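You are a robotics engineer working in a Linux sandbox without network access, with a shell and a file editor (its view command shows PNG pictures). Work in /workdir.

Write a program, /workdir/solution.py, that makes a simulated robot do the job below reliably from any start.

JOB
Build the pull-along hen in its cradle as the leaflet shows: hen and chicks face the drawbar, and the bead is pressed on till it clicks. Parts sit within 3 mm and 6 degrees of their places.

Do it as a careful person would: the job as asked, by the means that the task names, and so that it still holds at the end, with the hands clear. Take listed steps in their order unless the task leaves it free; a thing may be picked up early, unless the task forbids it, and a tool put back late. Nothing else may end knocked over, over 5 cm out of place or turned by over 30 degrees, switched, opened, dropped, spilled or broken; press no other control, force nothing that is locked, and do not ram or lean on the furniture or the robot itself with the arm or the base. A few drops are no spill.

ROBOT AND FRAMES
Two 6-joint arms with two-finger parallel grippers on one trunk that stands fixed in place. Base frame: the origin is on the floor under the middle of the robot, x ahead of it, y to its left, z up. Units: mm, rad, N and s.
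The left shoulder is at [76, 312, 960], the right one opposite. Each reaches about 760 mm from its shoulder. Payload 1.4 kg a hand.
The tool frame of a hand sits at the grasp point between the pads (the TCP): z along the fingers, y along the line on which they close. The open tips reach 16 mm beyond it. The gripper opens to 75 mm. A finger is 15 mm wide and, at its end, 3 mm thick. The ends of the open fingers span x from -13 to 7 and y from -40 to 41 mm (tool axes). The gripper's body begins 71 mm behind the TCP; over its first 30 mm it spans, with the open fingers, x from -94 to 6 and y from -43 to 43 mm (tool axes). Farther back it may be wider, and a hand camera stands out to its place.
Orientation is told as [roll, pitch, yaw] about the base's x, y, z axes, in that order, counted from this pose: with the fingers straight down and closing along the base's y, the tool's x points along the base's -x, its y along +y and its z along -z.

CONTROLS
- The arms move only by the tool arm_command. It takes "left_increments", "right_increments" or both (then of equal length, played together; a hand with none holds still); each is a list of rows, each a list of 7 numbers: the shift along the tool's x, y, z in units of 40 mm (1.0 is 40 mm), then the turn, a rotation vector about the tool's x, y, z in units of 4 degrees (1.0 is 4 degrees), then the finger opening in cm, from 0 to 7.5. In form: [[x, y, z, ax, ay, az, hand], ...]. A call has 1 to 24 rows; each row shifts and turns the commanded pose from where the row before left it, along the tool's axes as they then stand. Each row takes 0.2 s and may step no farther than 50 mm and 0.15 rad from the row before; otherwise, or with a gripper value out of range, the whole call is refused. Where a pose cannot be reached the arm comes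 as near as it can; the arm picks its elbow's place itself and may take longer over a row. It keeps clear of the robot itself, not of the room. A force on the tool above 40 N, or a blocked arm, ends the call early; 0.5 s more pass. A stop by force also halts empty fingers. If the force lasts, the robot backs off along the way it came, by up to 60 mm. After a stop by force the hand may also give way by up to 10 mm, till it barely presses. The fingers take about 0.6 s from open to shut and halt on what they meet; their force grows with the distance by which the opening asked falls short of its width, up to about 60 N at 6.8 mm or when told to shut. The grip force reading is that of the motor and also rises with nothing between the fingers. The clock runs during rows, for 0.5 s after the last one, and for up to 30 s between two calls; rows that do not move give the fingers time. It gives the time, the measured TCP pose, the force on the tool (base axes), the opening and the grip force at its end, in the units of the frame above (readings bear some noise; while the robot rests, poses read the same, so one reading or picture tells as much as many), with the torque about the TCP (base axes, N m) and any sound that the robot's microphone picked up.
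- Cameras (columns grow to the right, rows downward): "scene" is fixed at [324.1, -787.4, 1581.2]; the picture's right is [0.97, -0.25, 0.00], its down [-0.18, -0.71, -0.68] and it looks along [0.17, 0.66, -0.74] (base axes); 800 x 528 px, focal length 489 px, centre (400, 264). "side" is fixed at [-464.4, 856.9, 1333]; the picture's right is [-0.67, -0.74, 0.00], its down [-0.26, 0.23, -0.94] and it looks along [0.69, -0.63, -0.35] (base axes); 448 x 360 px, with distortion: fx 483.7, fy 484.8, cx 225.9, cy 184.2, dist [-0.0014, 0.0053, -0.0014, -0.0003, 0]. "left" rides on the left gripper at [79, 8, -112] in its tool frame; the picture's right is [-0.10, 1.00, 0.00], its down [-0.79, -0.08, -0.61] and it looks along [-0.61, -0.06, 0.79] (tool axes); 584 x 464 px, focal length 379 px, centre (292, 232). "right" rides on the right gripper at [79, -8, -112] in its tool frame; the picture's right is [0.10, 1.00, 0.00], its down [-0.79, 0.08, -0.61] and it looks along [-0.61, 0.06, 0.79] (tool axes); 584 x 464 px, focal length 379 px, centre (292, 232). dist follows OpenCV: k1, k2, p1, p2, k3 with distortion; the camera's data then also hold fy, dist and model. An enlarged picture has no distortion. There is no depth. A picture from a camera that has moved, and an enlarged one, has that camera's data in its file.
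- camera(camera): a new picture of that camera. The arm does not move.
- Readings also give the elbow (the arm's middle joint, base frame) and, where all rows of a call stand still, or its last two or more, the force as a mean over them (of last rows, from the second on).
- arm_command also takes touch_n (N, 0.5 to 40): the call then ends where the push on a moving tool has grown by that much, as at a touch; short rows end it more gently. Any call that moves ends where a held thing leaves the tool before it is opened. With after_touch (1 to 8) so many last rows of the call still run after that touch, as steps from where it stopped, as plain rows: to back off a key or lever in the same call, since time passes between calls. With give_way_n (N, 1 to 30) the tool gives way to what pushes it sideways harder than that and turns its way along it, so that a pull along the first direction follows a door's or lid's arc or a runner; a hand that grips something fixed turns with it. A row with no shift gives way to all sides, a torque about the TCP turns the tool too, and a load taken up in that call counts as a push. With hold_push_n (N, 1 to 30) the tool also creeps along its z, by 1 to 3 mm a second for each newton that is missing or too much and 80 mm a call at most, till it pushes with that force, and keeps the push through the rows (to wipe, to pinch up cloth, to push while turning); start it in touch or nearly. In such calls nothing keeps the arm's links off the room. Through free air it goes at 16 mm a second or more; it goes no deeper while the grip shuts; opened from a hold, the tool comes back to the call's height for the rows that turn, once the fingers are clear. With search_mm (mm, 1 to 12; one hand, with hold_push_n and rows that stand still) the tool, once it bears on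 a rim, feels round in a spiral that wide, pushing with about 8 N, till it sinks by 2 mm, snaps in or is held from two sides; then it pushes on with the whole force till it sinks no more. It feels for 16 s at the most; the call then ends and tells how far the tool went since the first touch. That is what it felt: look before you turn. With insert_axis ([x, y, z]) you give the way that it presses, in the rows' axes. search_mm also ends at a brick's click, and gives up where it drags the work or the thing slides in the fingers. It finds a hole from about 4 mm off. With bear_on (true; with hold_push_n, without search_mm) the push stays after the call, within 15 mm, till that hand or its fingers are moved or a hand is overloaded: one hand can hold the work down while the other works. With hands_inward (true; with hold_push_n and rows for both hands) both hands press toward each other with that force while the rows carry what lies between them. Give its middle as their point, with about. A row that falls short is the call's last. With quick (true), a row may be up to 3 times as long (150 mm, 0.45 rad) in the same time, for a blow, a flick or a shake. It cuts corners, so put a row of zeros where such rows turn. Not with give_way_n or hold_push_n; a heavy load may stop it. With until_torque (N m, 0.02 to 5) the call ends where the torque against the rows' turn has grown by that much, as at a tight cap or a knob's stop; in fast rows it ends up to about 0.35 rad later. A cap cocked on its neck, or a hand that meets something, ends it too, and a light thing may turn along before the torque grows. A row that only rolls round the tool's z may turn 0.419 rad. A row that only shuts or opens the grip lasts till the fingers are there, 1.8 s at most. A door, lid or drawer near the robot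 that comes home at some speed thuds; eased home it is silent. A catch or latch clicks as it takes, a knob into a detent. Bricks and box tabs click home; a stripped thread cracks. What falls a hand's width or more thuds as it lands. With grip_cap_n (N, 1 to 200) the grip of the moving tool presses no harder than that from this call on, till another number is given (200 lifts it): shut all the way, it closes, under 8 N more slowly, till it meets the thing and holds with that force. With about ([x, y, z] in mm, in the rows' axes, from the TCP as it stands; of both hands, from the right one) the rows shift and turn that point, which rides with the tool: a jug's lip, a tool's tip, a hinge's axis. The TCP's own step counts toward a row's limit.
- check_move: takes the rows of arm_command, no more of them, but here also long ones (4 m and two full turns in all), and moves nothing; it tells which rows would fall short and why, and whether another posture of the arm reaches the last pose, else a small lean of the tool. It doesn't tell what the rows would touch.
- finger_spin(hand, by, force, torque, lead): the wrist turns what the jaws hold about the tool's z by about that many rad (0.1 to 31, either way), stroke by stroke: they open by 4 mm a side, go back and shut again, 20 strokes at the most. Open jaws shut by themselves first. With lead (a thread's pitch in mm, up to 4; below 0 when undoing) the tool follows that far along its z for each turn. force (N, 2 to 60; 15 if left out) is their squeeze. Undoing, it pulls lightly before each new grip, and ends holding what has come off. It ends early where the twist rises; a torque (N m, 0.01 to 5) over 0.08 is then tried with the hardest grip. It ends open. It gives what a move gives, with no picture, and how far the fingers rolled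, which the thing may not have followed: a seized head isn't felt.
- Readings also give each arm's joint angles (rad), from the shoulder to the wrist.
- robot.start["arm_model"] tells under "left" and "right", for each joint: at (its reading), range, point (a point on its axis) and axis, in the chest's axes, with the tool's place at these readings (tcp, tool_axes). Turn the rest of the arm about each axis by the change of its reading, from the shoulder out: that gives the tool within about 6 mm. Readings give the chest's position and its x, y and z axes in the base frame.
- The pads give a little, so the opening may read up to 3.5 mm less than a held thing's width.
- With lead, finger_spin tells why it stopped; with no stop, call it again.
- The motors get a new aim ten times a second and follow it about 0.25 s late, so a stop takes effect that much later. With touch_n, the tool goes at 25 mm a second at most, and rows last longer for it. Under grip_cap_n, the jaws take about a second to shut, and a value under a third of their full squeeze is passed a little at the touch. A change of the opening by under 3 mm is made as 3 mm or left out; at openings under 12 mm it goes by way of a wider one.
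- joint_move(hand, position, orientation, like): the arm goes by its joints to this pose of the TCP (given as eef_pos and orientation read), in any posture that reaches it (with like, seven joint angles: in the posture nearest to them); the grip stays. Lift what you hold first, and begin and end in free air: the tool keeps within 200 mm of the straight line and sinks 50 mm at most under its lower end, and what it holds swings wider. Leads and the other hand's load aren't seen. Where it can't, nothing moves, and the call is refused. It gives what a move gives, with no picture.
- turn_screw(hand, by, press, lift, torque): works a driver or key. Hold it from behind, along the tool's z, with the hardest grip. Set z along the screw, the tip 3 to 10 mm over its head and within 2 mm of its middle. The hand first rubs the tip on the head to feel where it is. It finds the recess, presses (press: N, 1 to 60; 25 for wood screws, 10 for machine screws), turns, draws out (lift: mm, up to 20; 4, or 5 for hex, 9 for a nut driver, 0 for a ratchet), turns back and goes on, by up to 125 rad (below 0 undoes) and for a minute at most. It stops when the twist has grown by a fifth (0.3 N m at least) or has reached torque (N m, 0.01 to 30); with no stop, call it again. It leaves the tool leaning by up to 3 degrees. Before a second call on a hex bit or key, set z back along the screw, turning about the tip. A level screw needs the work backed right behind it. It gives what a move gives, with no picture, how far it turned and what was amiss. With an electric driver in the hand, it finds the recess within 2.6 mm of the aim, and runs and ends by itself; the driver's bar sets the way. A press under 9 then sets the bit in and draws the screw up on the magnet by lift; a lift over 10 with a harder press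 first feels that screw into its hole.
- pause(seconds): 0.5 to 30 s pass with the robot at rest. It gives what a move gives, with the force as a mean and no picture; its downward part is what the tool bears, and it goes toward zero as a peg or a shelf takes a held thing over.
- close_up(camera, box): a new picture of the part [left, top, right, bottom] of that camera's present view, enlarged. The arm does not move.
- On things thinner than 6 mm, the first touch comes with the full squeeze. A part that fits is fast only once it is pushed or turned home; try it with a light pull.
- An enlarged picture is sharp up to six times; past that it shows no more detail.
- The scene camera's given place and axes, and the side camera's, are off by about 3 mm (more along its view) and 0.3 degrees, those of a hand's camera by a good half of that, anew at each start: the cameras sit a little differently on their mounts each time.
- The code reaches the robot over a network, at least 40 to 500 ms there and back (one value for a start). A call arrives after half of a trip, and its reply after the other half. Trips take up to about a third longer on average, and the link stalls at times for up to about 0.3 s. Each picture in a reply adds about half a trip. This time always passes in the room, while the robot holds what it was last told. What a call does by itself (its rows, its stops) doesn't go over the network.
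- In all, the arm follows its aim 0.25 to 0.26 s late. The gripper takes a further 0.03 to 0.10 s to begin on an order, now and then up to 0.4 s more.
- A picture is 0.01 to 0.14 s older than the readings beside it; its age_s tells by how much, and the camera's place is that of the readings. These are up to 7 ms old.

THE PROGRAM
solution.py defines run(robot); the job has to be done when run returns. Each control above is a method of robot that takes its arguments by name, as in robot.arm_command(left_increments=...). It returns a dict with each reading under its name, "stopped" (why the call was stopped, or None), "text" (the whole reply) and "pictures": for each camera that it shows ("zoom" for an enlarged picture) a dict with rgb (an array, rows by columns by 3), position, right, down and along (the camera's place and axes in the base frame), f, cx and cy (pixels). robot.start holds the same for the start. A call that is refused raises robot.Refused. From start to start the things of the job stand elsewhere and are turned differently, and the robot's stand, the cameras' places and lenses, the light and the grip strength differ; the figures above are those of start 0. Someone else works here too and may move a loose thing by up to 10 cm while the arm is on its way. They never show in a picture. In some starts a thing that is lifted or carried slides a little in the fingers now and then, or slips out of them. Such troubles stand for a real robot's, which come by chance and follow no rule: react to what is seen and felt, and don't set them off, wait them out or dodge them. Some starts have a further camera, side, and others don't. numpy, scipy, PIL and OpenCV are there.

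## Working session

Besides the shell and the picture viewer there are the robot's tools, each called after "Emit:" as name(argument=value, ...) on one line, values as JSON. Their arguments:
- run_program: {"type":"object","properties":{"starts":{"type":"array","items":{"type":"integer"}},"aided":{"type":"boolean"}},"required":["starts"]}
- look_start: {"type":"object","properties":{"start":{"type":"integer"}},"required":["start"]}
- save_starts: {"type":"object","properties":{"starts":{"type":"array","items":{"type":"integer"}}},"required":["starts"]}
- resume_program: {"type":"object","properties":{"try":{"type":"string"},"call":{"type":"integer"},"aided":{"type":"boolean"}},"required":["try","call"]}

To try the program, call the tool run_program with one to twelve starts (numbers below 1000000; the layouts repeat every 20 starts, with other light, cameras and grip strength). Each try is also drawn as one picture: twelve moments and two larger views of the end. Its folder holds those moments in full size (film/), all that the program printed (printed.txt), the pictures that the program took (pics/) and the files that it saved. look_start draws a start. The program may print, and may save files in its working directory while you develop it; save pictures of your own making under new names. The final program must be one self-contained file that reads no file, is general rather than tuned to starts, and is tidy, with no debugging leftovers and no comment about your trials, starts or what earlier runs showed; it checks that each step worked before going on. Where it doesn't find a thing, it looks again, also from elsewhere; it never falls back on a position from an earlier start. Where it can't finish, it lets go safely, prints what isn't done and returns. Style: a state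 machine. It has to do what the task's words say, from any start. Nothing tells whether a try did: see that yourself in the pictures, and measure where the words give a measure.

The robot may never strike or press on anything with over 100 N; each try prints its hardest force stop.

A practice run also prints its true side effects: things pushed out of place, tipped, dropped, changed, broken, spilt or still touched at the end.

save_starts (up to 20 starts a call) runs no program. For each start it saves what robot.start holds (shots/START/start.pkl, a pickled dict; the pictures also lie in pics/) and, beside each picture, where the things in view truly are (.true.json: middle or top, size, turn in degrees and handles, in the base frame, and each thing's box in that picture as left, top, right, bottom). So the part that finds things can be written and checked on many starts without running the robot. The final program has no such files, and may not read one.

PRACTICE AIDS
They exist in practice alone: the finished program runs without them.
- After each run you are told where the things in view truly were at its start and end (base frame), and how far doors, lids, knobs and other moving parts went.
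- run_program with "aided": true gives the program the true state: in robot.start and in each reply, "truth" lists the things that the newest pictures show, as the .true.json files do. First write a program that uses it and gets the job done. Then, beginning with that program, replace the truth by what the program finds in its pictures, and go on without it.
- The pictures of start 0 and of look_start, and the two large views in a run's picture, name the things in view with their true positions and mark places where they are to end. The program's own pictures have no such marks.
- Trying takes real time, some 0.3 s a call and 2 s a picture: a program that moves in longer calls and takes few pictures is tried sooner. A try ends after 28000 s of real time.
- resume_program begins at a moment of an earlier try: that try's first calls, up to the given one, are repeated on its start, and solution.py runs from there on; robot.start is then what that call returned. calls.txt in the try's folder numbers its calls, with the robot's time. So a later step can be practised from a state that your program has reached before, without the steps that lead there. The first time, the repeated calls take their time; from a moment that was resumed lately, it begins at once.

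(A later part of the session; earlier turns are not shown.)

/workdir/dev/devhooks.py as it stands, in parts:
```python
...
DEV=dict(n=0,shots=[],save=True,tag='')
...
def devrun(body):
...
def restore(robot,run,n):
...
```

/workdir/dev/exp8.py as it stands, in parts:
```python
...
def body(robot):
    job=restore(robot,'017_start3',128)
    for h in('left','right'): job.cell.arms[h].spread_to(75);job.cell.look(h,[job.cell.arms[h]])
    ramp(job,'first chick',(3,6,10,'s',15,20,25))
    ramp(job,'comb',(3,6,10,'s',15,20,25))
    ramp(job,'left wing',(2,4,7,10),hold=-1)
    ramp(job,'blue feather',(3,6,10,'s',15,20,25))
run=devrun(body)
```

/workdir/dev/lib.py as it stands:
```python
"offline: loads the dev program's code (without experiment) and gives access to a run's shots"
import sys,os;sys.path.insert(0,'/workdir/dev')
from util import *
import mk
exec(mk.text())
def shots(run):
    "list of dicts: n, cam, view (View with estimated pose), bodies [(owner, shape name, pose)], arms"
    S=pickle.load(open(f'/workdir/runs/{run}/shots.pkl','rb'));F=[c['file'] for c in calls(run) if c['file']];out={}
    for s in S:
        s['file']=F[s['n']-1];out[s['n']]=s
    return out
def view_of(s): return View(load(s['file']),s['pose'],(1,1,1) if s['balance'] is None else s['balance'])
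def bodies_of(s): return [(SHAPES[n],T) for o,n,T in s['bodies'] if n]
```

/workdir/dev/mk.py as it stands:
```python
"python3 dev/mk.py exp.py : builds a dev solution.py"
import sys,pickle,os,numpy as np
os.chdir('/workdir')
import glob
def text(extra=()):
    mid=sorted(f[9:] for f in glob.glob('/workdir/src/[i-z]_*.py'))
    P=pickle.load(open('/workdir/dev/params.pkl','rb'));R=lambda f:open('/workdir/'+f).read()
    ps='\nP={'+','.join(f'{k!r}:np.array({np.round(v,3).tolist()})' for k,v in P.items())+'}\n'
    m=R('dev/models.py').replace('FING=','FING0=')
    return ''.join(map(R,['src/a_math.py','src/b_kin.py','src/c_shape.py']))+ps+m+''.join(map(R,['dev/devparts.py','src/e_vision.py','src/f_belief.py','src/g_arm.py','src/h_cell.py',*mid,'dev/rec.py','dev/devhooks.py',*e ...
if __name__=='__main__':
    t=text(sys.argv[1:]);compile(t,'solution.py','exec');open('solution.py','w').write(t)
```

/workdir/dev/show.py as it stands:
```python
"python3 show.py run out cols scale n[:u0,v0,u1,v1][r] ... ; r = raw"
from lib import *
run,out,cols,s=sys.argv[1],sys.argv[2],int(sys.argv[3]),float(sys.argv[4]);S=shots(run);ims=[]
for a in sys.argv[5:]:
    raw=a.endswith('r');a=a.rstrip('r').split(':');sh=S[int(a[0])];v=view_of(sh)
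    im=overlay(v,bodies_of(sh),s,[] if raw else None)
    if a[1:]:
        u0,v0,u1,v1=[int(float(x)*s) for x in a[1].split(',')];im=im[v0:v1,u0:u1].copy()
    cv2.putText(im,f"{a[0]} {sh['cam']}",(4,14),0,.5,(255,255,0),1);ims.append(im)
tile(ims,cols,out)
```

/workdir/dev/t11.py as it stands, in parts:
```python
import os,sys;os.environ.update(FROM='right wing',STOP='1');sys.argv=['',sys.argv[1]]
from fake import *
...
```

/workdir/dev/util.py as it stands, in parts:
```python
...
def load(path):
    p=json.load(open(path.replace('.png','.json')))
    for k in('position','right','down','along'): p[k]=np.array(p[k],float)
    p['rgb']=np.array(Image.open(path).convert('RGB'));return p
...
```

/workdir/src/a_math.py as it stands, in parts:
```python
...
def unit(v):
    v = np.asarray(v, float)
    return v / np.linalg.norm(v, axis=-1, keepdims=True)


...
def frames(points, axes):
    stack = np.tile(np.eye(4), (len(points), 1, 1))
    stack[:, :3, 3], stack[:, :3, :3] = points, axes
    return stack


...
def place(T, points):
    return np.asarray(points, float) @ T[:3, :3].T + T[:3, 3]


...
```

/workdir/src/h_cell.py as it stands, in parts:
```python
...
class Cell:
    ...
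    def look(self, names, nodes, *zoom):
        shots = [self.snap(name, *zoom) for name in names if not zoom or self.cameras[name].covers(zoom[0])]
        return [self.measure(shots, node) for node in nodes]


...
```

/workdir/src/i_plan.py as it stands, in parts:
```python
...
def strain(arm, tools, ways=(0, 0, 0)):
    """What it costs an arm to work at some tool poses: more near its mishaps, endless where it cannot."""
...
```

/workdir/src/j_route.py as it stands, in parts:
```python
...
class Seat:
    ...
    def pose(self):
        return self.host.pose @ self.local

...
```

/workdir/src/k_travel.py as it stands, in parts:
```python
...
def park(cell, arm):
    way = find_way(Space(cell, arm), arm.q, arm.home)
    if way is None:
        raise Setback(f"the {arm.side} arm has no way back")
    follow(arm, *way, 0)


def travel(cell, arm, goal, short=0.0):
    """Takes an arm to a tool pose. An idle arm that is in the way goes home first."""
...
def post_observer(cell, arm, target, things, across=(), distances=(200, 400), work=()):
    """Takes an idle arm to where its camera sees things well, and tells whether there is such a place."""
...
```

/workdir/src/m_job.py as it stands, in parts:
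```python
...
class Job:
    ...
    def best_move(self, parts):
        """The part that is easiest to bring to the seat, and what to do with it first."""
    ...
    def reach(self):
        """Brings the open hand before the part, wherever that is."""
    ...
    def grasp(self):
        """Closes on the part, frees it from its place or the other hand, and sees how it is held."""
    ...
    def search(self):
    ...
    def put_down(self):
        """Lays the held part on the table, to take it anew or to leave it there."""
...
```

View /tmp/a.png

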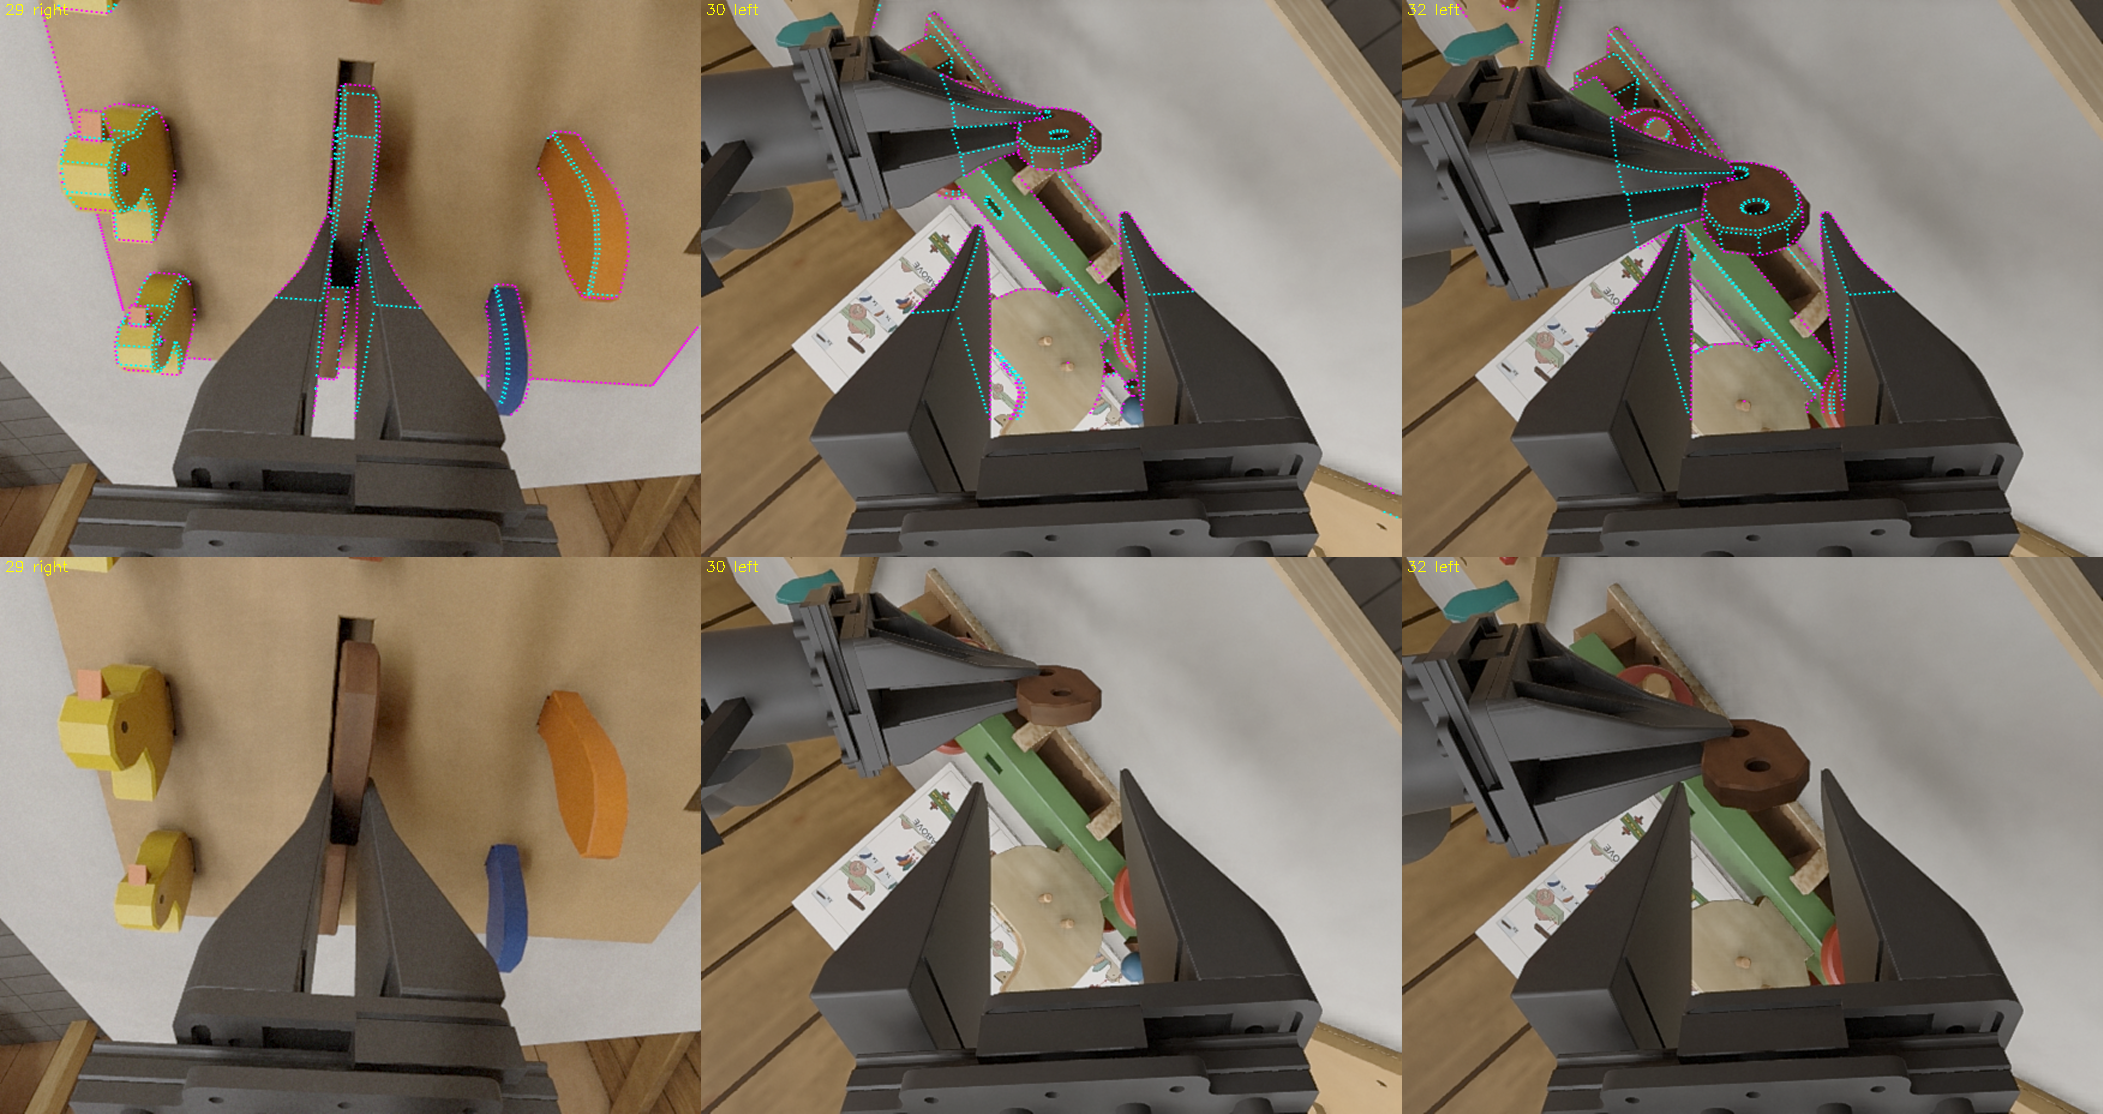

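```bash
cd /workdir && cat src/k_travel.py src/h_cell.py
```

```text
# ---------------------------------------------------------------- travelling

TRAVEL_ROOM, AMPLE_ROOM, ELBOW_ROOM = 14.0, 30.0, 45.0
JOINT_LEVERS = np.array([480.0, 480.0, 350.0, 230.0, 180.0, 100.0])


class Space:
    """The room that an arm, with its load, has among the things and beside the other arm."""

    def __init__(self, cell, arm):
        self.arm, other = arm, arm.other
        load = cell.riding_on(arm)[1:]
        self.load = np.concatenate([place(t.local, t.shape.sparse) for t in load] + [np.zeros((0, 3))])
        self.obstacles = cell.obstacles(load, hand_bodies(other.pose, other.gap))
        self.bulk = bulk_balls(other, other.pose)

    def room(self, postures):
        """The tool's pose and the least clearance in each posture."""
        tools = np.array([self.arm.pose_at(q) for q in postures])
        hand = np.concatenate([hand_balls(tools, np.full(len(tools), self.arm.gap)),
                               [np.c_[place(T, self.load), np.ones(len(self.load))] for T in tools]], 1)
        balls = np.concatenate([hand, [limb_balls(self.arm, q) for q in postures]], 1)
        bulky = balls[:, np.r_[np.nonzero(HAND[:, 4] == 0)[0], hand.shape[1]:balls.shape[1]]]
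        return tools, np.min([self.obstacles.clearance(balls, AMPLE_ROOM), between_balls(hand, self.bulk),
                              between_balls(bulky, self.bulk) - BULK_ROOM + TRAVEL_ROOM, room_at_trunk(hand)], 0)


def detours(arm, q):
    """Postures that lead away from things."""
    tool = arm.pose_at(q)
    inward = unit((arm.chain.foot - tool[:3, 3]) * [1, 1, 0])
    poses = [shifted(tool @ frame(-back * Z), up * Z + near * inward)
             for back, up, near in ((0, 40, 0), (0, 80, 0), (0, 140, 0), (45, 0, 0), (90, 0, 0), (40, 50, 0),
                                    (50, 110, 0), (0, 50, 40), (0, 100, 80), (0, 15, 70))]
    postures, room = arm.reach(np.array(poses))
    return [*postures[room > 2], *(q - [0, lift, 0, 0, 0, 0] for lift in (0.15, 0.35))]


def find_way(space, start, goal, thrift=1.0):
    """Postures that lead from one to the other with room to spare, and the room at each."""
    ends, end_room = space.room([start, goal])

    def spare(postures):
        tools, room = space.room(postures)
        needed = np.minimum(TRAVEL_ROOM / thrift, (end_room + 0.12 / thrift * strides(tools[:, None], ends) - 0.6).min(1))
        return room, room >= needed

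    random = np.random.default_rng(int(thrift))
    scattered = (start + (goal - start) * random.random((40, 1)) + random.normal(0, 0.25, (40, 6))
                 - [0, 0.3, 0, 0, 0, 0]).clip(JOINT_RANGE[:, 0] + 0.1, JOINT_RANGE[:, 1] - 0.1)
    vias = np.array([*detours(space.arm, start), *detours(space.arm, goal), *scattered])
    nodes = np.vstack([start, goal, vias[spare(vias)[1] & (vias[:, 2] > ELBOW_ZERO + 0.1)]])
    cost, legs = cdist(nodes * JOINT_LEVERS, nodes * JOINT_LEVERS) + 30, {}
    while True:
        total, before = dijkstra(cost, indices=0, return_predecessors=True)
        if np.isinf(total[1]):
            return find_way(space, start, goal, thrift + 1) if thrift < 2 else None
        route = [1]
        while route[0]:
            route.insert(0, before[route[0]])
        steps = list(zip(route, route[1:]))
        for a, b in (step for step in steps if step not in legs):
            postures = np.linspace(nodes[a], nodes[b], int(cost[a, b] / 16) + 2)[1:]
            room, enough = spare(postures)
            if not enough.all():
                cost[a, b] = cost[b, a] = np.inf
                break
            legs[a, b] = postures, room
        else:
            return [np.concatenate(part) for part in zip(*(legs[step] for step in steps))]


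def follow(arm, postures, room, short):
    """Drives along a way, the slower the less room there is, and stops short of its end."""
    tools = np.array([arm.read] + [arm.chain.tool(q) for q in postures])
    rows = np.cumsum(strides(tools[1:], tools[:-1]) / np.clip(1.5 * room, 10, 45)).astype(int)
    far = np.nonzero(strides(tools[1:], tools[-1]) >= short)[0]
    if len(far):
        kept = np.append(np.nonzero(np.diff(rows[:far[-1] + 1]))[0], far[-1])
        arm.drive(tools[kept + 1], pace=48)


def park(cell, arm):
    way = find_way(Space(cell, arm), arm.q, arm.home)
    if way is None:
        raise Setback(f"the {arm.side} arm has no way back")
    follow(arm, *way, 0)


def travel(cell, arm, goal, short=0.0):
    """Takes an arm to a tool pose. An idle arm that is in the way goes home first."""
    posture, room = arm.solve(goal)
    if room < -1:
        raise Setback(f"the {arm.side} arm cannot reach")
    other = arm.other
    idle = len(cell.riding_on(other)) == 1 and other.escape is None and np.abs(other.q - other.home).max() > 0.1
    crowded = idle and between_balls(arm_balls(arm, goal, arm.gap), arm_balls(other, other.pose, other.gap)) < ELBOW_ROOM
    way = None if crowded else find_way(Space(cell, arm), arm.q, posture)
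    if way is None and idle:
        park(cell, other)
        way = find_way(Space(cell, arm), arm.q, posture)
    if way is None:
        raise Setback(f"the {arm.side} arm has no clear way")
    follow(arm, *way, short)


# ---------------------------------------------------------------- choosing viewpoints

def looking(eye, target):
    return frame(eye, tool_axes(target - eye, -Z + 1e-3 * X))


def in_sight(cell, eye, target, things, unseen):
    """How well some things near a point show from an eye, 0 to 1."""
    lens = dict(rgb=np.zeros((64, 64, 3)), f=32 * np.linalg.norm(target - eye) / (0.7 * WINDOW), cx=32, cy=32)
    view = View(lens, looking(eye, target))
    owners, bodies = cell.bodies()
    everything = Drawing(view, bodies, [i for i, owner in enumerate(owners) if owner is not unseen])
    merit = 1.0
    for thing in things:
        group = [owners.index(t) for t in cell.riding_on(thing)]
        shown = np.isin(everything.owners[everything.face], group).sum()
        merit *= shown / max(np.count_nonzero(Drawing(view, bodies, group).face), 1)
    return merit


def crossing(rays, across):
    """How far rays are from running along any of some directions, 0 to 1."""
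    return np.prod([np.linalg.norm(np.cross(rays, unit(a)), axis=-1) for a in across], 0) * np.ones(len(rays))


def viewpoint(cell, arm, target, things, across, distances, work):
    """A tool pose, clear of the other tool's poses, from which things near a point show well; and how well."""
    random, count = np.random.default_rng(0), 6000
    mount = cell.cameras[arm.side].local
    aside = np.c_[random.uniform(-20, -8, count), random.uniform(-10, 10, count), np.zeros(count)] * DEGREE
    turns = Rotation.random(count, random_state=0)
    eyes = frames(target - turns.apply(Z) * random.uniform(*distances, (count, 1)),
                  (turns * Rotation.from_rotvec(aside)).as_matrix())
    tools = eyes @ inv(mount)
    effort = strain(arm, tools) + np.linalg.norm((arm.reach(tools)[0] - arm.q) * JOINT_LEVERS, axis=1) / 900
    far = np.linalg.norm(eyes[:, :3, 3] - target, axis=1)
    rays = unit(eyes[:, :3, 3] - target)
    hoped = crossing(rays, across) * np.exp(-effort / 12) * (distances[0] / far) ** 0.4 * (rays[:, 2] > 0.12)
    other = np.vstack([arm_balls(arm.other, T, arm.other.gap) for T in (arm.other.pose, *work)])
    space, best = Space(cell, arm), (None, 0.0)
    for _ in range(90):
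        k = hoped.argmax()
        if hoped[k] <= best[1]:
            break
        if (between_balls(arm_balls(arm, tools[k], WIDE_OPEN), other) > ELBOW_ROOM + 5
                and space.room([arm.reach(tools[k])[0]])[1][0] > 25):
            merit = hoped[k] * in_sight(cell, eyes[k, :3, 3], target, things, arm)
            best = max(best, (tools[k], merit), key=lambda pair: pair[1])
            hoped[rays @ rays[k] > np.cos(12 * DEGREE)] = 0
        hoped[k] = 0
    return best


def post_observer(cell, arm, target, things, across=(), distances=(200, 400), work=()):
    """Takes an idle arm to where its camera sees things well, and tells whether there is such a place."""
    goal, merit = viewpoint(cell, arm, target, things, across, distances, work)
    if merit > 0.05:
        if arm.opening < WIDE_OPEN:
            arm.spread_to(WIDE_OPEN)
        travel(cell, arm, goal)
    return merit > 0.05


# ---------------------------------------------------------------- pressing with the fingertips

HOLD_OFFSET, HOLD_FORCE, TOUCH = 18.0, 26.0, 2.0


def fingertip(axes):
    """The point of shut fingers that meets a level face first."""
    return [1.4, 0, TIP] - np.multiply.outer(np.clip(30 * axes[..., 2, 0], -5, 5), X)


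def bearing_pose(cell, arm, spots, others):
    """Where shut fingertips can bear down on one of some spots, clear of the other tool's poses."""
    random, count = np.random.default_rng(0), 5000
    angles = random.uniform(-1, 1, (count, 3)) * [180, 55, 10 if len(spots) == 1 else 30]
    axes = Rotation.from_euler("ZYX", angles, degrees=True).as_matrix() @ HAND_DOWN
    tools = frames(random.choice(spots, count) - np.einsum("nij,nj->ni", axes, fingertip(axes)), axes)
    cost = strain(arm, tools, 20 * Z) + 6 * (1 + tools[:, 2, 2])
    other = np.vstack([arm_balls(arm.other, T, arm.other.gap + LEAVING_PLAY) for T in others])
    order = np.argsort(cost)[:min(300, np.isfinite(cost).sum())]
    if len(order):
        order = order[cell.obstacles().clearance(hand_balls(shifted(tools[order], 8 * Z), 0 * order)) > 4.5]
    room = np.array([between_balls(bulk_balls(arm, T), other) for T in tools[order]])
    if not np.any(room > BULK_ROOM):
        raise Setback(f"the {arm.side} hand has no room to press")
    return tools[order[np.where(room > BULK_ROOM, cost[order] + 100 / np.clip(room, 1, 120), np.inf).argmin()]]


def come_to_bear(cell, arm, pose):
    """Brings shut fingertips to just above a pose."""
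    arm.spread_to(0)
    travel(cell, arm, shifted(pose, 28 * Z))
    arm.escape = 30 * Z
    arm.settle(shifted(pose, 8 * Z), (1.5, 1.5, 3), fingertip(pose), np.eye(3))


def hold_down(cell, arm, side, work):
    """Presses on one side of the chassis until the arm is told to get clear."""
    spots = place(cell.chassis.pose, [(side * HOLD_OFFSET, y, 0) for y in range(-165, 135, 3)])
    pose = bearing_pose(cell, arm, spots, work)
    come_to_bear(cell, arm, pose)
    arm.go(shifted(pose, -TOUCH * Z), pace=3, pressing=True)
    arm.press(pose, -HOLD_FORCE * Z, fingertip(pose))
    cell.chassis.jostle()


# ---------------------------------------------------------------- the cell

TABLE, WINDOW = 740.0, 65.0
TABLE_GREY = np.array([165.0, 161.0, 156.0])
FEWEST_EDGES, SURE = 15, 0.55
PICTURE_FLOOR = spread(0.12, 0.05)
STILL, SHIFTED = spread(0.3, 0.2), spread(3, 6)
FIXTURES = ("cradle", "chassis", "tray1", "tray2")


def on_table(mm, degrees):
    """The spread of something that can only slide and turn on its base."""
    return spread([mm, mm, 0.03 * min(mm, 10)], [0.02, 0.02, degrees])


PINCH_POINT = frame([0, 0, 8])
SLID = spread([4, 0.6, 4], [3, 10, 3])


class Thing(Node):
    """A part or a fixture, with its shape. A held part's doubts are given along the hand's axes."""

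    def __init__(self, belief, kind, parent, base, sigma):
        super().__init__(belief, parent, base, sigma)
        self.kind, self.shape = kind, SHAPES[kind]
        self.found, self.play = True, sigma
        self.seat = self.origin = None

    @property
    def holder(self):
        return self.parent if isinstance(self.parent, Arm) else None

    @property
    def known(self):
        return all(thing.found for thing in lineage(self))

    @property
    def wander(self):
        """How far it may go when something disturbs it."""
        if self.holder:
            return SLID
        if self.kind == "chassis":
            return spread(1.5, [0.5, 5, 0.4])
        return SHIFTED if self.parent or self.kind not in FIXTURES else on_table(12, 4)

    def _doubt(self, sigma):
        axes = twists(inv(self.base) @ PINCH_POINT) if self.holder else np.eye(6)
        return axes * sigma ** 2 @ axes.T

    def put(self, parent, base, sigma):
        self.parent, self.base, self.play = parent, base, sigma
        self.belief.fade(self.index, 0, self._doubt(sigma))

    def loosen(self, sigma):
        if not isinstance(self.parent, Thing):
            self.base, self.belief.x[self.index] = self.local, 0
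        self.belief.fade(self.index, 1, self._doubt(sigma))

    def jostle(self):
        """It may have moved within the play that it has on its host, and so may they on theirs."""
        for thing in lineage(self)[1:]:
            self.belief.fade(thing.index, 0.7, 0.7 * thing.play)

    def unseat(self):
        if self.seat:
            self.seat.part, self.seat, self.origin = None, None, self.seat


class Camera(Node):
    def __init__(self, belief, name, picture, arm=None):
        if arm is None:
            super().__init__(belief, None, camera_pose(picture), spread([3, 3, 6], 0.4))
        else:
            super().__init__(belief, arm, inv(arm.read) @ camera_pose(picture), spread(2, 0.3))
        self.name, self.balance = name, None
        self.lens = View(picture)

    def covers(self, point):
        seen = place(inv(self.pose), point)
        return seen[2] > 40 and self.lens.inside(self.lens.pixels(seen), 10)

    def view(self, picture):
        if self.balance is None:
            self.balance = white_balance(View(picture, self.pose))
        return View(picture, self.pose, (1, 1, 1) if self.balance is None else self.balance)


def white_balance(view):
    """Gains that make the table grey, or None if too little of it is seen."""
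    spots = np.array([(x, y, TABLE) for x in range(350, 760, 10) for y in range(-600, 450, 10)])
    pixels = view.project(spots)
    pixels = pixels[view.inside(pixels)]
    if len(pixels) < 200:
        return None
    colours = view.sample(pixels[:, None])[:, 0]
    colours = colours[(np.linalg.norm(hues(colours)[:, :2], axis=1) < 0.28)
                      & (colours.mean(1) > 0.6 * np.percentile(colours.mean(1), 80))]
    if len(colours) < 100:
        return None
    grey = np.median(colours, 0)
    return TABLE_GREY / grey


class Cell:
    """The robot, the things on the table, and what is known of them."""

    def __init__(self, robot):
        self.robot, self.belief = robot, Belief()
        self.arms = {side: Arm(robot, self.belief, side) for side in ("left", "right")}
        self.arms["left"].other, self.arms["right"].other = self.arms["right"], self.arms["left"]
        self.cameras = {name: Camera(self.belief, name, picture, self.arms.get(name))
                        for name, picture in robot.start["pictures"].items()}
        self.things, self.chassis = [], None

    def add(self, kind, parent, base, sigma):
        self.things.append(Thing(self.belief, kind, parent, base, sigma))
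        return self.things[-1]

    def riding_on(self, node):
        """A thing and all that it carries."""
        return [node] + [t for child in self.things if child.parent is node for t in self.riding_on(child)]

    def obstacles(self, without=(), extra=()):
        return Obstacles([(t.shape, t.pose) for t in self.things if t.known and t not in without] + [*extra])

    def bodies(self, camera=None):
        """Everything that a camera can see, by its owner."""
        owned = [(thing, thing.shape, thing.pose) for thing in self.things if thing.known]
        for arm in self.arms.values():
            owned += [(arm, shape, pose) for shape, pose in arm_bodies(arm)
                      if shape is not LENS or camera is None or camera.parent is not arm]
        return [owner for owner, _, _ in owned], [(shape, pose) for _, shape, pose in owned]

    def snap(self, name, target=None, window=WINDOW):
        """A new picture; enlarged to so many mm around a point, if one is given."""
        camera = self.cameras[name]
        if target is None:
            return camera, camera.view(self.robot.camera(camera=name)["pictures"][name])
        lens, point = camera.lens, place(inv(camera.pose), target)
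        size = np.array([lens.width, lens.height])
        half = size / 2 * np.clip(2 * window * lens.f / max(point[2], 1) / lens.height, 1 / 6, 1)
        middle = np.clip(lens.pixels(point), half, size - half)
        box = [int(round(v)) for v in (*(middle - half), *(middle + half))]
        return camera, camera.view(self.robot.close_up(camera=name, box=box)["pictures"]["zoom"])

    def fit(self, shot, node, slack=STILL, blind=False):
        """Looks for a node, with what it carries, near where it should be; if blind, within slack only."""
        camera, view = shot
        view.pose = camera.pose
        owners, bodies = self.bodies(camera)
        group = self.riding_on(node) if isinstance(node, Thing) else [node]
        movers, leaders = ([i for i, owner in enumerate(owners) if owner in some] for some in (group, [node]))
        doubt = np.diag(slack ** 2) + (0 if blind else 1.5 * doubt_between(node, camera, node.pose))
        return Fit(view, bodies, movers, node.pose, doubt, None if blind else leaders)

    def learn(self, shot, node):
        fit = self.fit(shot, node)
        if fit.expected >= FEWEST_EDGES and fit.sureness > SURE:
            self.belief.learn(relative_rows(node, shot[0], fit.start), fit.information, fit.pull, PICTURE_FLOOR)
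        return fit

    def measure(self, shots, node):
        """Fits a node in pictures of the same moment, and learns from them.

        It counts as having moved only if that fits them clearly better.
        Tells whether it was found, or None if too little of it would show.
        """
        belief, base = self.belief, getattr(node, "base", None)
        before, outcomes = (belief.x, belief.P), []
        for first in [None, *range(len(shots))]:
            belief.x, belief.P, node.base = before[0].copy(), before[1].copy(), base
            if first is not None:
                node.loosen(node.wander)
            fits = [self.learn(shot, node) for shot in shots[first:] + shots[:first or 0]]
            fits = [fit for fit in fits if fit.expected >= FEWEST_EDGES]
            merit = np.mean([min(fit.support, fit.sureness) for fit in fits] or [0])
            found = any(fit.sureness > SURE for fit in fits) if fits else None
            outcomes.append((merit - 0.17 * (first is not None), found, belief.x, belief.P, node.base))
            if first is None and (merit > 0.72 or not fits or not isinstance(node, Thing)):
                break
        if max(outcome[0] for outcome in outcomes) < 0.5:
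            outcomes = outcomes[:1]
        _, found, belief.x, belief.P, node.base = max(outcomes, key=lambda outcome: outcome[0])
        return found

    def look(self, names, nodes, *zoom):
        shots = [self.snap(name, *zoom) for name in names if not zoom or self.cameras[name].covers(zoom[0])]
        return [self.measure(shots, node) for node in nodes]


def lineage(thing):
    """A thing and those it rides on, from the bottom up."""
    return (lineage(thing.parent) if isinstance(thing.parent, Thing) else []) + [thing]


def stack(thing):
    """The same without the cradle, which stays where it is."""
    return [member for member in lineage(thing) if member.kind != "cradle"]
```

```bash
cd /workdir && cat dev/base.py; cat dev/full.py; cat dev/sub.py
```

```text
def traced(name):
    f=getattr(Job,name)
    def g(self):
        t=time.process_time();DEV['tag']=self.cell.robot.tag=name+' '+(self.seat.name if self.seat else '')
        if name=='choose' and DEV.get('ck',1) and hasattr(self.cell.robot,'log'): checkpoint(self,next((s.name for s in self.seats if not s.done),'end'))
        print(f'== {name} [{self.seat.name if self.seat else ""}] call {DEV.get("base",0)+len(self.cell.robot.log)-1} pic {DEV["n"]} cpu {t:.0f}');r=f(self)
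        if name in('choose','route') and r in(State.REACH,State.APPROACH):
            m=self.move;print('   ->',self.seat.name,m.arm.side,f'cost {m.cost:.1f}',('put '+m.seat.name+('' if m.seat is m.seat.whole else ' PERCH')+' '+str(six(offset(np.eye(4),m.pose)))) if m.grip is None else f'grip w {m.width:.1f} dir {(self.part.pose@m.grip)[:3,2]}'+(' MEET' if m.meeting is not None else ''))
        if name=='grasp': print('   in hand',six(offset(self.move.grip,inv(self.part.local))),'gap',round(self.move.arm.gap,1),'width',round(self.move.width,1))
        if name=='survey': print('   found',[(t.kind,t.pose[:3,3].round(1).tolist(),round(yaw_of(t.pose),1)) if t.found else t.kind+' MISSING' for t in self.cell.things if t.parent is None])
        if DEV.get('until') and name=='choose' and self.seat and self.seat.name==DEV['until']: return State.DONE
        if DEV.get('stop') and name=='recover' and sum(self.setbacks.values())>=DEV['stop']: return State.DONE
        return r
    setattr(Job,name,g)
for s in State:
    if hasattr(Job,s.name.lower()): traced(s.name.lower())
def err6(seat,pose):
    rel=inv(seat.pose)@pose;return six(offset(np.eye(4),rel@inv(nearest_likeness(seat.kind,rel))))
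def chassis6(cell): return six(cell.belief.x[cell.chassis.index])
_watch=Fitting.watch
def watch(self):
    try: _watch(self)
    finally: print('   watch',err6(self.seat,self.part.pose),'hold',six(offset(self.planned_hold,self.part.local)),'ch',chassis6(self.cell)[[0,1,4]])
Fitting.watch=watch
_adv=Fitting.advance
def adv(self,step,force):
    r=_adv(self,step,force);a=self.arm;print(f'   advance F {force} ->',err6(self.seat,self.part.pose),'read',np.array(a.robot.log[-1][2][a.side+'_ft_force']));return r
Fitting.advance=adv
_judge=Job.judge
def judge(self,seat,sides):
    r=_judge(self,seat,sides);print('   judge',seat.name,r,err6(seat,seat.part.pose));return r
Job.judge=judge
_settle=Arm.settle
def settle(self,*a,**k):
    n=len(self.robot.log);_settle(self,*a,**k);print(f'    # settle {self.side} {len(self.robot.log)-n} calls miss',self.miss(a[0],*a[2:3]))
Arm.settle=settle
_vp=viewpoint
def viewpoint(*a):
    r=_vp(*a);print(f'    # viewpoint {a[1].side} {r[1]:.2f}');return r
_press=Arm.press
def press(self,T,force,point=(0,0,0),**k):
    _press(self,T,force,point,**k)
    if self.gap<3: print('   bear',self.side,round(np.linalg.norm(force),1),'miss',self.miss(T,point),'z',round(place(self.pose,point)[2],1),'dir',T[:3,2])
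Arm.press=press
DEV['stop']=1
run=devrun(lambda robot:Job(robot).run())
import os;os.chdir('/workdir')
def sub(f,a,b):
    f=f if '/' in f else __import__('glob').glob(f'/workdir/src/{f}*.py')[0]
    s=open(f).read();assert s.count(a)==1,(f,s.count(a),a);open(f,'w').write(s.replace(a,b))
def between(f,a,b,new):
    "replaces from a up to (not including) b"
    f=f if '/' in f else __import__('glob').glob(f'/workdir/src/{f}*.py')[0]
    s=open(f).read();assert s.count(a)==1,(f,s.count(a),a);i=s.index(a);j=s.index(b,i+1) if b else len(s);open(f,'w').write(s[:i]+new+s[j:])
```

```bash
cd /workdir && cat > dev/exp11.py <<'E'
def body(robot):
    job=restore(robot,'026_start3',570);job.setbacks.clear();cell=job.cell;L,R=cell.arms['left'],cell.arms['right']
    hen=next(t for t in cell.things if t.kind=='hen')
    for a,tgt in((R,(0,-20,78)),(L,(0,38,122)),(L,(0,-20,78))):
        p=place(hen.pose,tgt)
        if post_observer(cell,a,p,[hen],[X,Y],(150,260)):
            DEV['tag']='sock';cell.look([a.side],[hen],p,60);cell.look([a.side],[hen],p,35)
        park(cell,a)
    for name in('right wing','blue feather','orange feather','teal feather','comb','first chick'):
        try:
            job.seat=next(s for s in job.seats if s.name==name)
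            parts=[t for t in cell.things if t.kind==job.seat.kind and t.seat and t.seat.name=='tray']
            job.part,job.move=job.best_move(parts);job.reach();job.grasp();part=job.part;arm=part.holder
            random=np.random.default_rng(0)
            tools=frames(random.uniform([400,-200,880],[460,-60,930],(5000,3)),Rotation.random(5000,random_state=0).as_matrix())
            P_=tools@part.local
            cost=strain(arm,tools)+6*(1-np.abs(P_[:,:3,0]@unit(np.array([0,.8,.6]))))*5
            travel(cell,arm,tools[cost.argmin()])
            mid=place(part.pose,part.shape.middle);ax=part.pose[:3,:3]
            prev=[ax[:,1],ax[:,2]]
            for k in range(4):
                if post_observer(cell,arm.other,mid,[part],prev,(150,240)):
                    DEV['tag']='show '+name;cell.look([arm.side,arm.other.side],[part],place(part.pose,part.shape.middle),part.shape.radius+8)
                    ray=cell.cameras[arm.other.side].pose[:3,3]-mid
                    prev=[ray] if k==0 else prev+[ray]
            job.put_down();job.search()
            print('laid',name,part.pose[:3,3],part.pose[:3,:3].round(2).tolist())
        except Setback as e:
            print('SETBACK',e)
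            if job.held: break
run=devrun(body)
E
dev/b exp11
```

```text
(no output)
```

Emit:
resume_program(try="026_start3", call=570, aided=true)

```text
start 3: the program ran to its end; ended at 1144 s after 194 calls; force stops 0; side effects: toy chick1 is still touched; picture: runs/027_start3/film.png
truly, at the start (base frame, mm): red wheel middle [578.0, 312.0, 773.0], turned -109.0 degrees; walnut linchpin middle [515.0, 360.0, 763.0], turned -109.0 degrees; red wheel middle [547.0, 224.0, 773.0], turned -109.0 degrees; walnut linchpin middle [499.0, 315.0, 763.0], turned -109.0 degrees; red wheel middle [644.0, 290.0, 773.0], turned -109.0 degrees; walnut linchpin middle [484.0, 270.0, 763.0], turned -109.0 degrees; red wheel middle [613.0, 201.0, 773.0], turned -109.0 degrees; walnut linchpin middle [468.0, 224.0, 763.0], turned -109.0 degrees; walnut drawbar middle [371.0, 292.0, 745.0], turned -59.0 degrees; wooden hen middle [683.0, -490.0, 816.0], turned -105.0 degrees; walnut wing middle [539.0, -449.0, 764.0], turned -105.0 degrees; walnut wing middle [520.0, -523.0, 764.0], turned -105.0 degrees; red comb middle [555.0, -385.0, 768.0], turned -105.0 degrees; teal tail feather middle [629.0, -399.0, 786.0], turned -105.0 degrees; orange tail feather middle [611.0, -469.0, 784.0], turned -105.0 degrees; blue tail feather middle [592.0, -541.0, 776.0], turned -105.0 degrees
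truly, at the end (base frame, mm): red wheel middle [509.0, -208.0, 785.0], turned -90.0 degrees; walnut linchpin middle [489.0, -208.0, 790.0], turned -125.0 degrees; red wheel middle [591.0, 9.0, 785.0], turned -90.0 degrees; walnut linchpin middle [488.0, 8.0, 792.0], turned -112.0 degrees; red wheel middle [509.0, 8.0, 785.0], turned -90.0 degrees; walnut linchpin middle [612.0, 8.0, 796.0], turned -102.0 degrees; red wheel middle [592.0, -207.0, 785.0], turned -90.0 degrees; walnut linchpin middle [612.0, -208.0, 790.0], turned -160.0 degrees; walnut drawbar middle [549.0, 74.0, 802.0], turned -90.0 degrees; wooden hen middle [550.0, -27.0, 850.0], turned -90.0 degrees; walnut wing middle [407.0, -30.0, 745.0], turned -30.0 degrees; walnut wing middle [520.0, -522.0, 764.0], turned -105.0 degrees; red comb middle [420.0, 114.0, 745.0], turned -133.0 degrees; teal tail feather middle [379.0, -114.0, 748.0], turned -39.0 degrees; orange tail feather middle [424.0, 57.0, 745.0], turned 87.0 degrees; blue tail feather middle [411.0, -208.0, 745.0], turned 49.0 degrees
```

```bash
cd /workdir && dev/l 027 200 | head -60; cd dev; python3 - <<'E'
from lib import *
S=shots('027_start3')
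print([(n,s['cam'][0],s['tag'][:9]) for n,s in S.items() if s['tag'].startswith(('sock','show'))])
E
```

```text
 in hand [0.2 0 0.6 -1.1 -1.7 -0.1] gap 9.5 width 10.0
laid right wing [406.9 -24.7 749.8] [[-0.0, -0.9, 0.1], [0.0, 0.1, 0.9], [-1.0, 0.0, 0]]
 in hand [-0.1 0.1 -0.2 0.9 2.3 -0.5] gap 19.9 width 21.1
laid blue feather [416.7 -226. 745.6] [[0.0, -0.6, -0.7], [-0.0, -0.7, 0.6], [-1.0, -0.0, 0]]
 in hand [0 0 -0.2 0.1 -1.0 0] gap 19.8 width 21.2
laid orange feather [449.9 49.5 746.7] [[0.0, -0.0, -1.0], [-0.0, -1.0, 0], [-1.0, 0.0, 0]]
 in hand [-0.3 0 -0.1 0.1 -1.6 0.7] gap 20 width 21.1
laid teal feather [370.6 -106.2 742.1] [[-0.0, -0.6, 0.7], [-0.0, -0.7, -0.6], [1.0, -0.0, 0]]
 in hand [-0.6 0 -0.2 0.8 0 0] gap 36.6 width 38.1
laid comb [417.8 121.6 748.3] [[-0.0, 0.7, 0.7], [-0.0, 0.7, -0.7], [-1.0, -0.0, 0]]
 in hand [-0.3 -0.1 0 0 -0.2 0.3] gap 13.3 width 14.2
SETBACK there is no room to lay the chick down
[(1, 'r', 'sock'), (2, 'r', 'sock'), (3, 'l', 'sock'), (4, 'l', 'sock'), (5, 'l', 'sock'), (6, 'l', 'sock'), (10, 'r', 'show righ'), (11, 'l', 'show righ'), (69, 'r', 'show firs'), (70, 'l', 'show firs'), (71, 'r', 'show firs'), (72, 'l', 'show firs'), (73, 'r', 'show firs'), (74, 'l', 'show firs'), (75, 'r', 'show firs'), (76, 'l', 'show firs')]
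```

```bash
cd /workdir/dev; python3 - <<'E'
from lib import *
S=shots('027_start3')
print([(n,s['cam'][0],s['tag'][:11],round(load(s['file'])['f'])) for n,s in S.items()])
E
grep -E "^    #[0-9]" ../runs/027_start3/log.txt | cut -c1-80 | awk '{print $1,$2,$3,$5,$9,$11}' | tr '\n' ';' | cut -c1-5000
```

```text
[(1, 'r', 'sock', 714), (2, 'r', 'sock', 1221), (3, 'l', 'sock', 558), (4, 'l', 'sock', 954), (5, 'l', 'sock', 638), (6, 'l', 'sock', 1092), (7, 'r', 'reach right', 379), (8, 'r', 'grasp right', 379), (9, 'r', 'grasp right', 379), (10, 'r', 'show right ', 803), (11, 'l', 'show right ', 1180), (12, 'r', 'search righ', 379), (13, 'r', 'search righ', 592), (14, 'r', 'search righ', 580), (15, 'r', 'reach blue ', 379), (16, 'r', 'grasp blue ', 379), (17, 'r', 'grasp blue ', 379), (18, 'r', 'search blue', 379), (19, 'r', 'search blue', 745), (20, 'r', 'search blue', 745), (21, 'r', 'reach orang', 379), (22, 'r', 'grasp orang', 379), (23, 'r', 'grasp orang', 379), (24, 'r', 'search oran', 379), (25, 'r', 'search oran', 705), (26, 'r', 'reach teal ', 379), (27, 'r', 'grasp teal ', 379), (28, 'r', 'grasp teal ', 379), (29, 'r', 'search teal', 379), (30, 's', 'search teal', 1768), (31, 's', 'search teal', 3716), (32, 's', 'search teal', 3716), (33, 's', 'search teal', 3716), (34, 's', 'search teal', 3698), (35, 'r', 'search teal', 379), (36, 'l', 'search teal', 379), (37, 'l', 'search teal', 1059), (38, 'l', 'search teal', 1039), (39, 'l', 'search teal', 1040), (40, 'l', 'search teal', 1044), (41, 's', 'search teal', 1572), (42, 's', 'search teal', 1392), (43, 's', 'search teal', 3716), (44, 's', 'search teal', 3716), (45, 's', 'search teal', 3716), (46, 's', 'search teal', 3698), (47, 's', 'search teal', 1206), (48, 's', 'search teal', 3716), (49, 's', 'search teal', 3716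), (50, 's', 'search teal', 3698), (51, 's', 'search teal', 3716), (52, 'l', 'search teal', 379), (53, 'l', 'search teal', 1430), (54, 'l', 'search teal', 1428), (55, 'l', 'search teal', 1446), (56, 'l', 'search teal', 1428), (57, 'l', 'search teal', 379), (58, 'l', 'search teal', 379), (59, 'l', 'search teal', 977), (60, 'r', 'reach comb', 379), (61, 'r', 'grasp comb', 379), (62, 'r', 'grasp comb', 379), (63, 'r', 'search comb', 379), (64, 'r', 'search comb', 903), (65, 'r', 'search comb', 897), (66, 'r', 'reach first', 379), (67, 'r', 'grasp first', 379), (68, 'r', 'grasp first', 379), (69, 'r', 'show first ', 921), (70, 'l', 'show first ', 1184), (71, 'r', 'show first ', 918), (72, 'l', 'show first ', 1293), (73, 'r', 'show first ', 918), (74, 'l', 'show first ', 1256), (75, 'r', 'show first ', 914), (76, 'l', 'show first ', 1177)]
#1 right hen 279 0.42 0.42;#1 right hen 279 0.87 0.87;#2 right hen 290 0.81 0.81;#3 left hen 278 0.93 0.93;#4 left hen 278 0.95 0.95;#5 left hen 265 0.89 0.89;#6 left hen 282 0.86 0.86;#7 right tray2 405 1.00 1.00;#7 right wing 44 0.98 0.98;#8 right tray2 408 1.00 1.00;#8 right wing 36 0.95 0.95;#9 right wing 47 1.00 1.00;#10 right wing 134 0.98 0.98;#11 left wing 177 0.64 0.64;#13 right wing 105 0.47 0.50;#13 right wing 88 0.65 0.74;#13 right wing 96 0.57 0.57;#13 right wing 105 0.48 0.61;#13 right wing 92 0.62 0.62;#14 right wing 91 0.73 0.77;#14 right wing 93 0.72 0.72;#14 right wing 93 0.59 0.59;#14 right wing 89 0.75 0.75;#14 right wing 81 0.68 0.68;#15 right tray2 375 0.97 0.97;#15 right blue 38 0.93 0.93;#16 right tray2 596 1.00 1.00;#16 right blue 45 0.87 0.87;#17 right blue 57 0.79 0.84;#19 right blue 104 0.29 0.44;#20 right blue 78 0.66 0.95;#20 right blue 83 0.81 0.96;#20 right blue 106 0.27 0.17;#20 right blue 52 0.12 0.10;#20 right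 blue 65 0.16 0.17;#21 right tray2 391 1.00 1.00;#21 right orange 43 1.00 1.00;#22 right tray2 497 1.00 1.00;#22 right orange 52 0.98 0.98;#23 right orange 61 1.00 1.00;#25 right orange 83 0.90 0.94;#25 right orange 88 0.94 0.94;#25 right orange 79 0.18 0.18;#25 right orange 103 0.11 0.16;#25 right orange 79 0.38 0.33;#26 right tray2 268 1.00 1.00;#26 right teal 48 0.94 0.94;#27 right tray2 375 1.00 1.00;#27 right teal 46 0.93 0.93;#28 right teal 55 0.88 0.88;#30 scene teal 27 0.19 0.00;#30 scene teal 27 0.31 0.00;#31 scene teal 94 0.55 0.50;#31 scene teal 93 0.52 0.52;#31 scene teal 91 0.51 0.50;#31 scene teal 91 0.52 0.50;#31 scene teal 97 0.29 0.28;#32 scene teal 92 0.54 0.50;#32 scene teal 96 0.53 0.51;#32 scene teal 93 0.53 0.52;#32 scene teal 95 0.56 0.52;#32 scene teal 100 0.24 0.34;#33 scene teal 98 0.55 0.53;#33 scene teal 93 0.59 0.57;#33 scene teal 90 0.32 0.40;#33 scene teal 102 0.27 0.32;#33 scene teal 97 0.52 0.45;#34 scene teal 101 0.45 0.54;#34 scene teal 91 0.34 0.36;#34 scene teal 97 0.57 0.50;#34 scene teal 101 0.45 0.55;#34 scene teal 96 0.57 0.54;#37 left teal 99 0.37 0.51;#37 left teal 102 0.37 0.60;#37 left teal 102 0.40 0.59;#37 left teal 105 0.28 0.50;#37 left teal 83 0.24 0.51;#38 left teal 99 0.35 0.58;#38 left teal 104 0.29 0.47;#38 left teal 79 0.35 0.43;#38 left teal 98 0.33 0.60;#38 left teal 88 0.38 0.57;#39 left teal 88 0.44 0.58;#39 left teal 81 0.36 0.58;#39 left teal 100 0.38 0.49;#39 left teal 92 0.36 0.42;#39 left teal 102 0.33 0.48;#40 left teal 95 0.29 0.51;#41 scene teal 30 0.10 0.00;#41 scene teal 30 0.30 0.00;#42 scene teal 24 0.12 0.00;#42 scene teal 24 0.35 0.00;#43 scene teal 97 0.65 0.59;#43 scene teal 97 0.55 0.53;#43 scene teal 96 0.61 0.60;#43 scene teal 99 0.67 0.61;#43 scene teal 103 0.28 0.29;#44 scene teal 102 0.62 0.60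;#44 scene teal 97 0.64 0.61;#44 scene teal 94 0.30 0.37;#44 scene teal 105 0.44 0.47;#44 scene teal 105 0.39 0.46;#45 scene teal 95 0.57 0.53;#45 scene teal 96 0.54 0.53;#45 scene teal 94 0.60 0.58;#45 scene teal 98 0.62 0.56;#45 scene teal 104 0.27 0.35;#46 scene teal 101 0.49 0.54;#46 scene teal 91 0.34 0.34;#46 scene teal 96 0.63 0.55;#46 scene teal 101 0.48 0.54;#46 scene teal 99 0.45 0.53;#48 scene teal 97 0.63 0.58;#48 scene teal 96 0.55 0.49;#48 scene teal 94 0.44 0.49;#48 scene teal 98 0.62 0.56;#48 scene teal 104 0.29 0.28;#49 scene teal 102 0.67 0.63;#49 scene teal 96 0.67 0.64;#49 scene teal 95 0.29 0.39;#49 scene teal 106 0.38 0.45;#49 scene teal 101 0.31 0.42;#50 scene teal 101 0.51 0.55;#50 scene teal 92 0.33 0.36;#50 scene teal 96 0.66 0.58;#50 scene teal 102 0.54 0.55;#50 scene teal 98 0.47 0.49;#51 scene teal 95 0.58 0.55;#51 scene teal 96 0.59 0.54;#51 scene teal 94 0.47 0.42;#51 scene teal 96 0.67 0.62;#51 scene teal 103 0.49 0.53;#53 left teal 95 0.51 0.83;#53 left teal 100 0.53 0.86;#53 left teal 101 0.32 0.51;#53 left teal 104 0.25 0.65;#53 left teal 105 0.67 0.84;#54 left teal 90 0.49 0.84;#54 left teal 92 0.42 0.57;#54 left teal 88 0.26 0.59;#54 left teal 92 0.54 0.80;#54 left teal 98 0.30 0.65;#55 left teal 91 0.39 0.54;#55 left teal 91 0.41 0.57;#55 left teal 89 0.33 0.45;#55 left teal 92 0.47 0.85;#55 left teal 100 0.24 0.68;#56 left teal 97 0.38 0.59;#56 left teal 84 0.34 0.43;#56 left teal 94 0.27 0.46;#56 left teal 96 0.38 0.58;#56 left teal 91 0.38 0.54;#59 left teal 112 0.39 0.72;#59 left teal 112 0.68 0.83;#59 left teal 112 0.32 0.61;#59 left teal 118 0.25 0.59;#59 left teal 118 0.72 0.84;#60 right tray2 370 1.00 1.00;#60 right comb 26 1.00 1.00;#61 right tray2 278 1.00 1.00;#62 right comb 34 0.97 0.97;#64 right comb 124 0.42 0.48;#64 right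 comb 124 0.42 0.46;#64 right comb 112 0.36 0.45;#64 right comb 110 0.35 0.40;#64 right comb 123 0.48 0.48;#65 right comb 117 0.88 0.93;#65 right comb 118 0.90 0.94;#65 right comb 103 0.36 0.51;#65 right comb 107 0.45 0.50;#65 right comb 120 0.83 0.94;#66 right tray2 262 1.00 1.00;#66 right chick 39 1.00 1.00;#67 right tray2 160 0.97 0.97;#67 right chick 41 1.00 1.00;#68 right chick 42 1.00 1.00;#69 right chick 124 0.90 0.90;#70 le
```

```bash
cd /workdir/dev && python3 show.py 027_start3 /tmp/a.png 4 0.85 11 14 20 25 53 65 70 2 11r 14r 20r 25r 53r 65r 6r 2r
```

```text
(no output)
```

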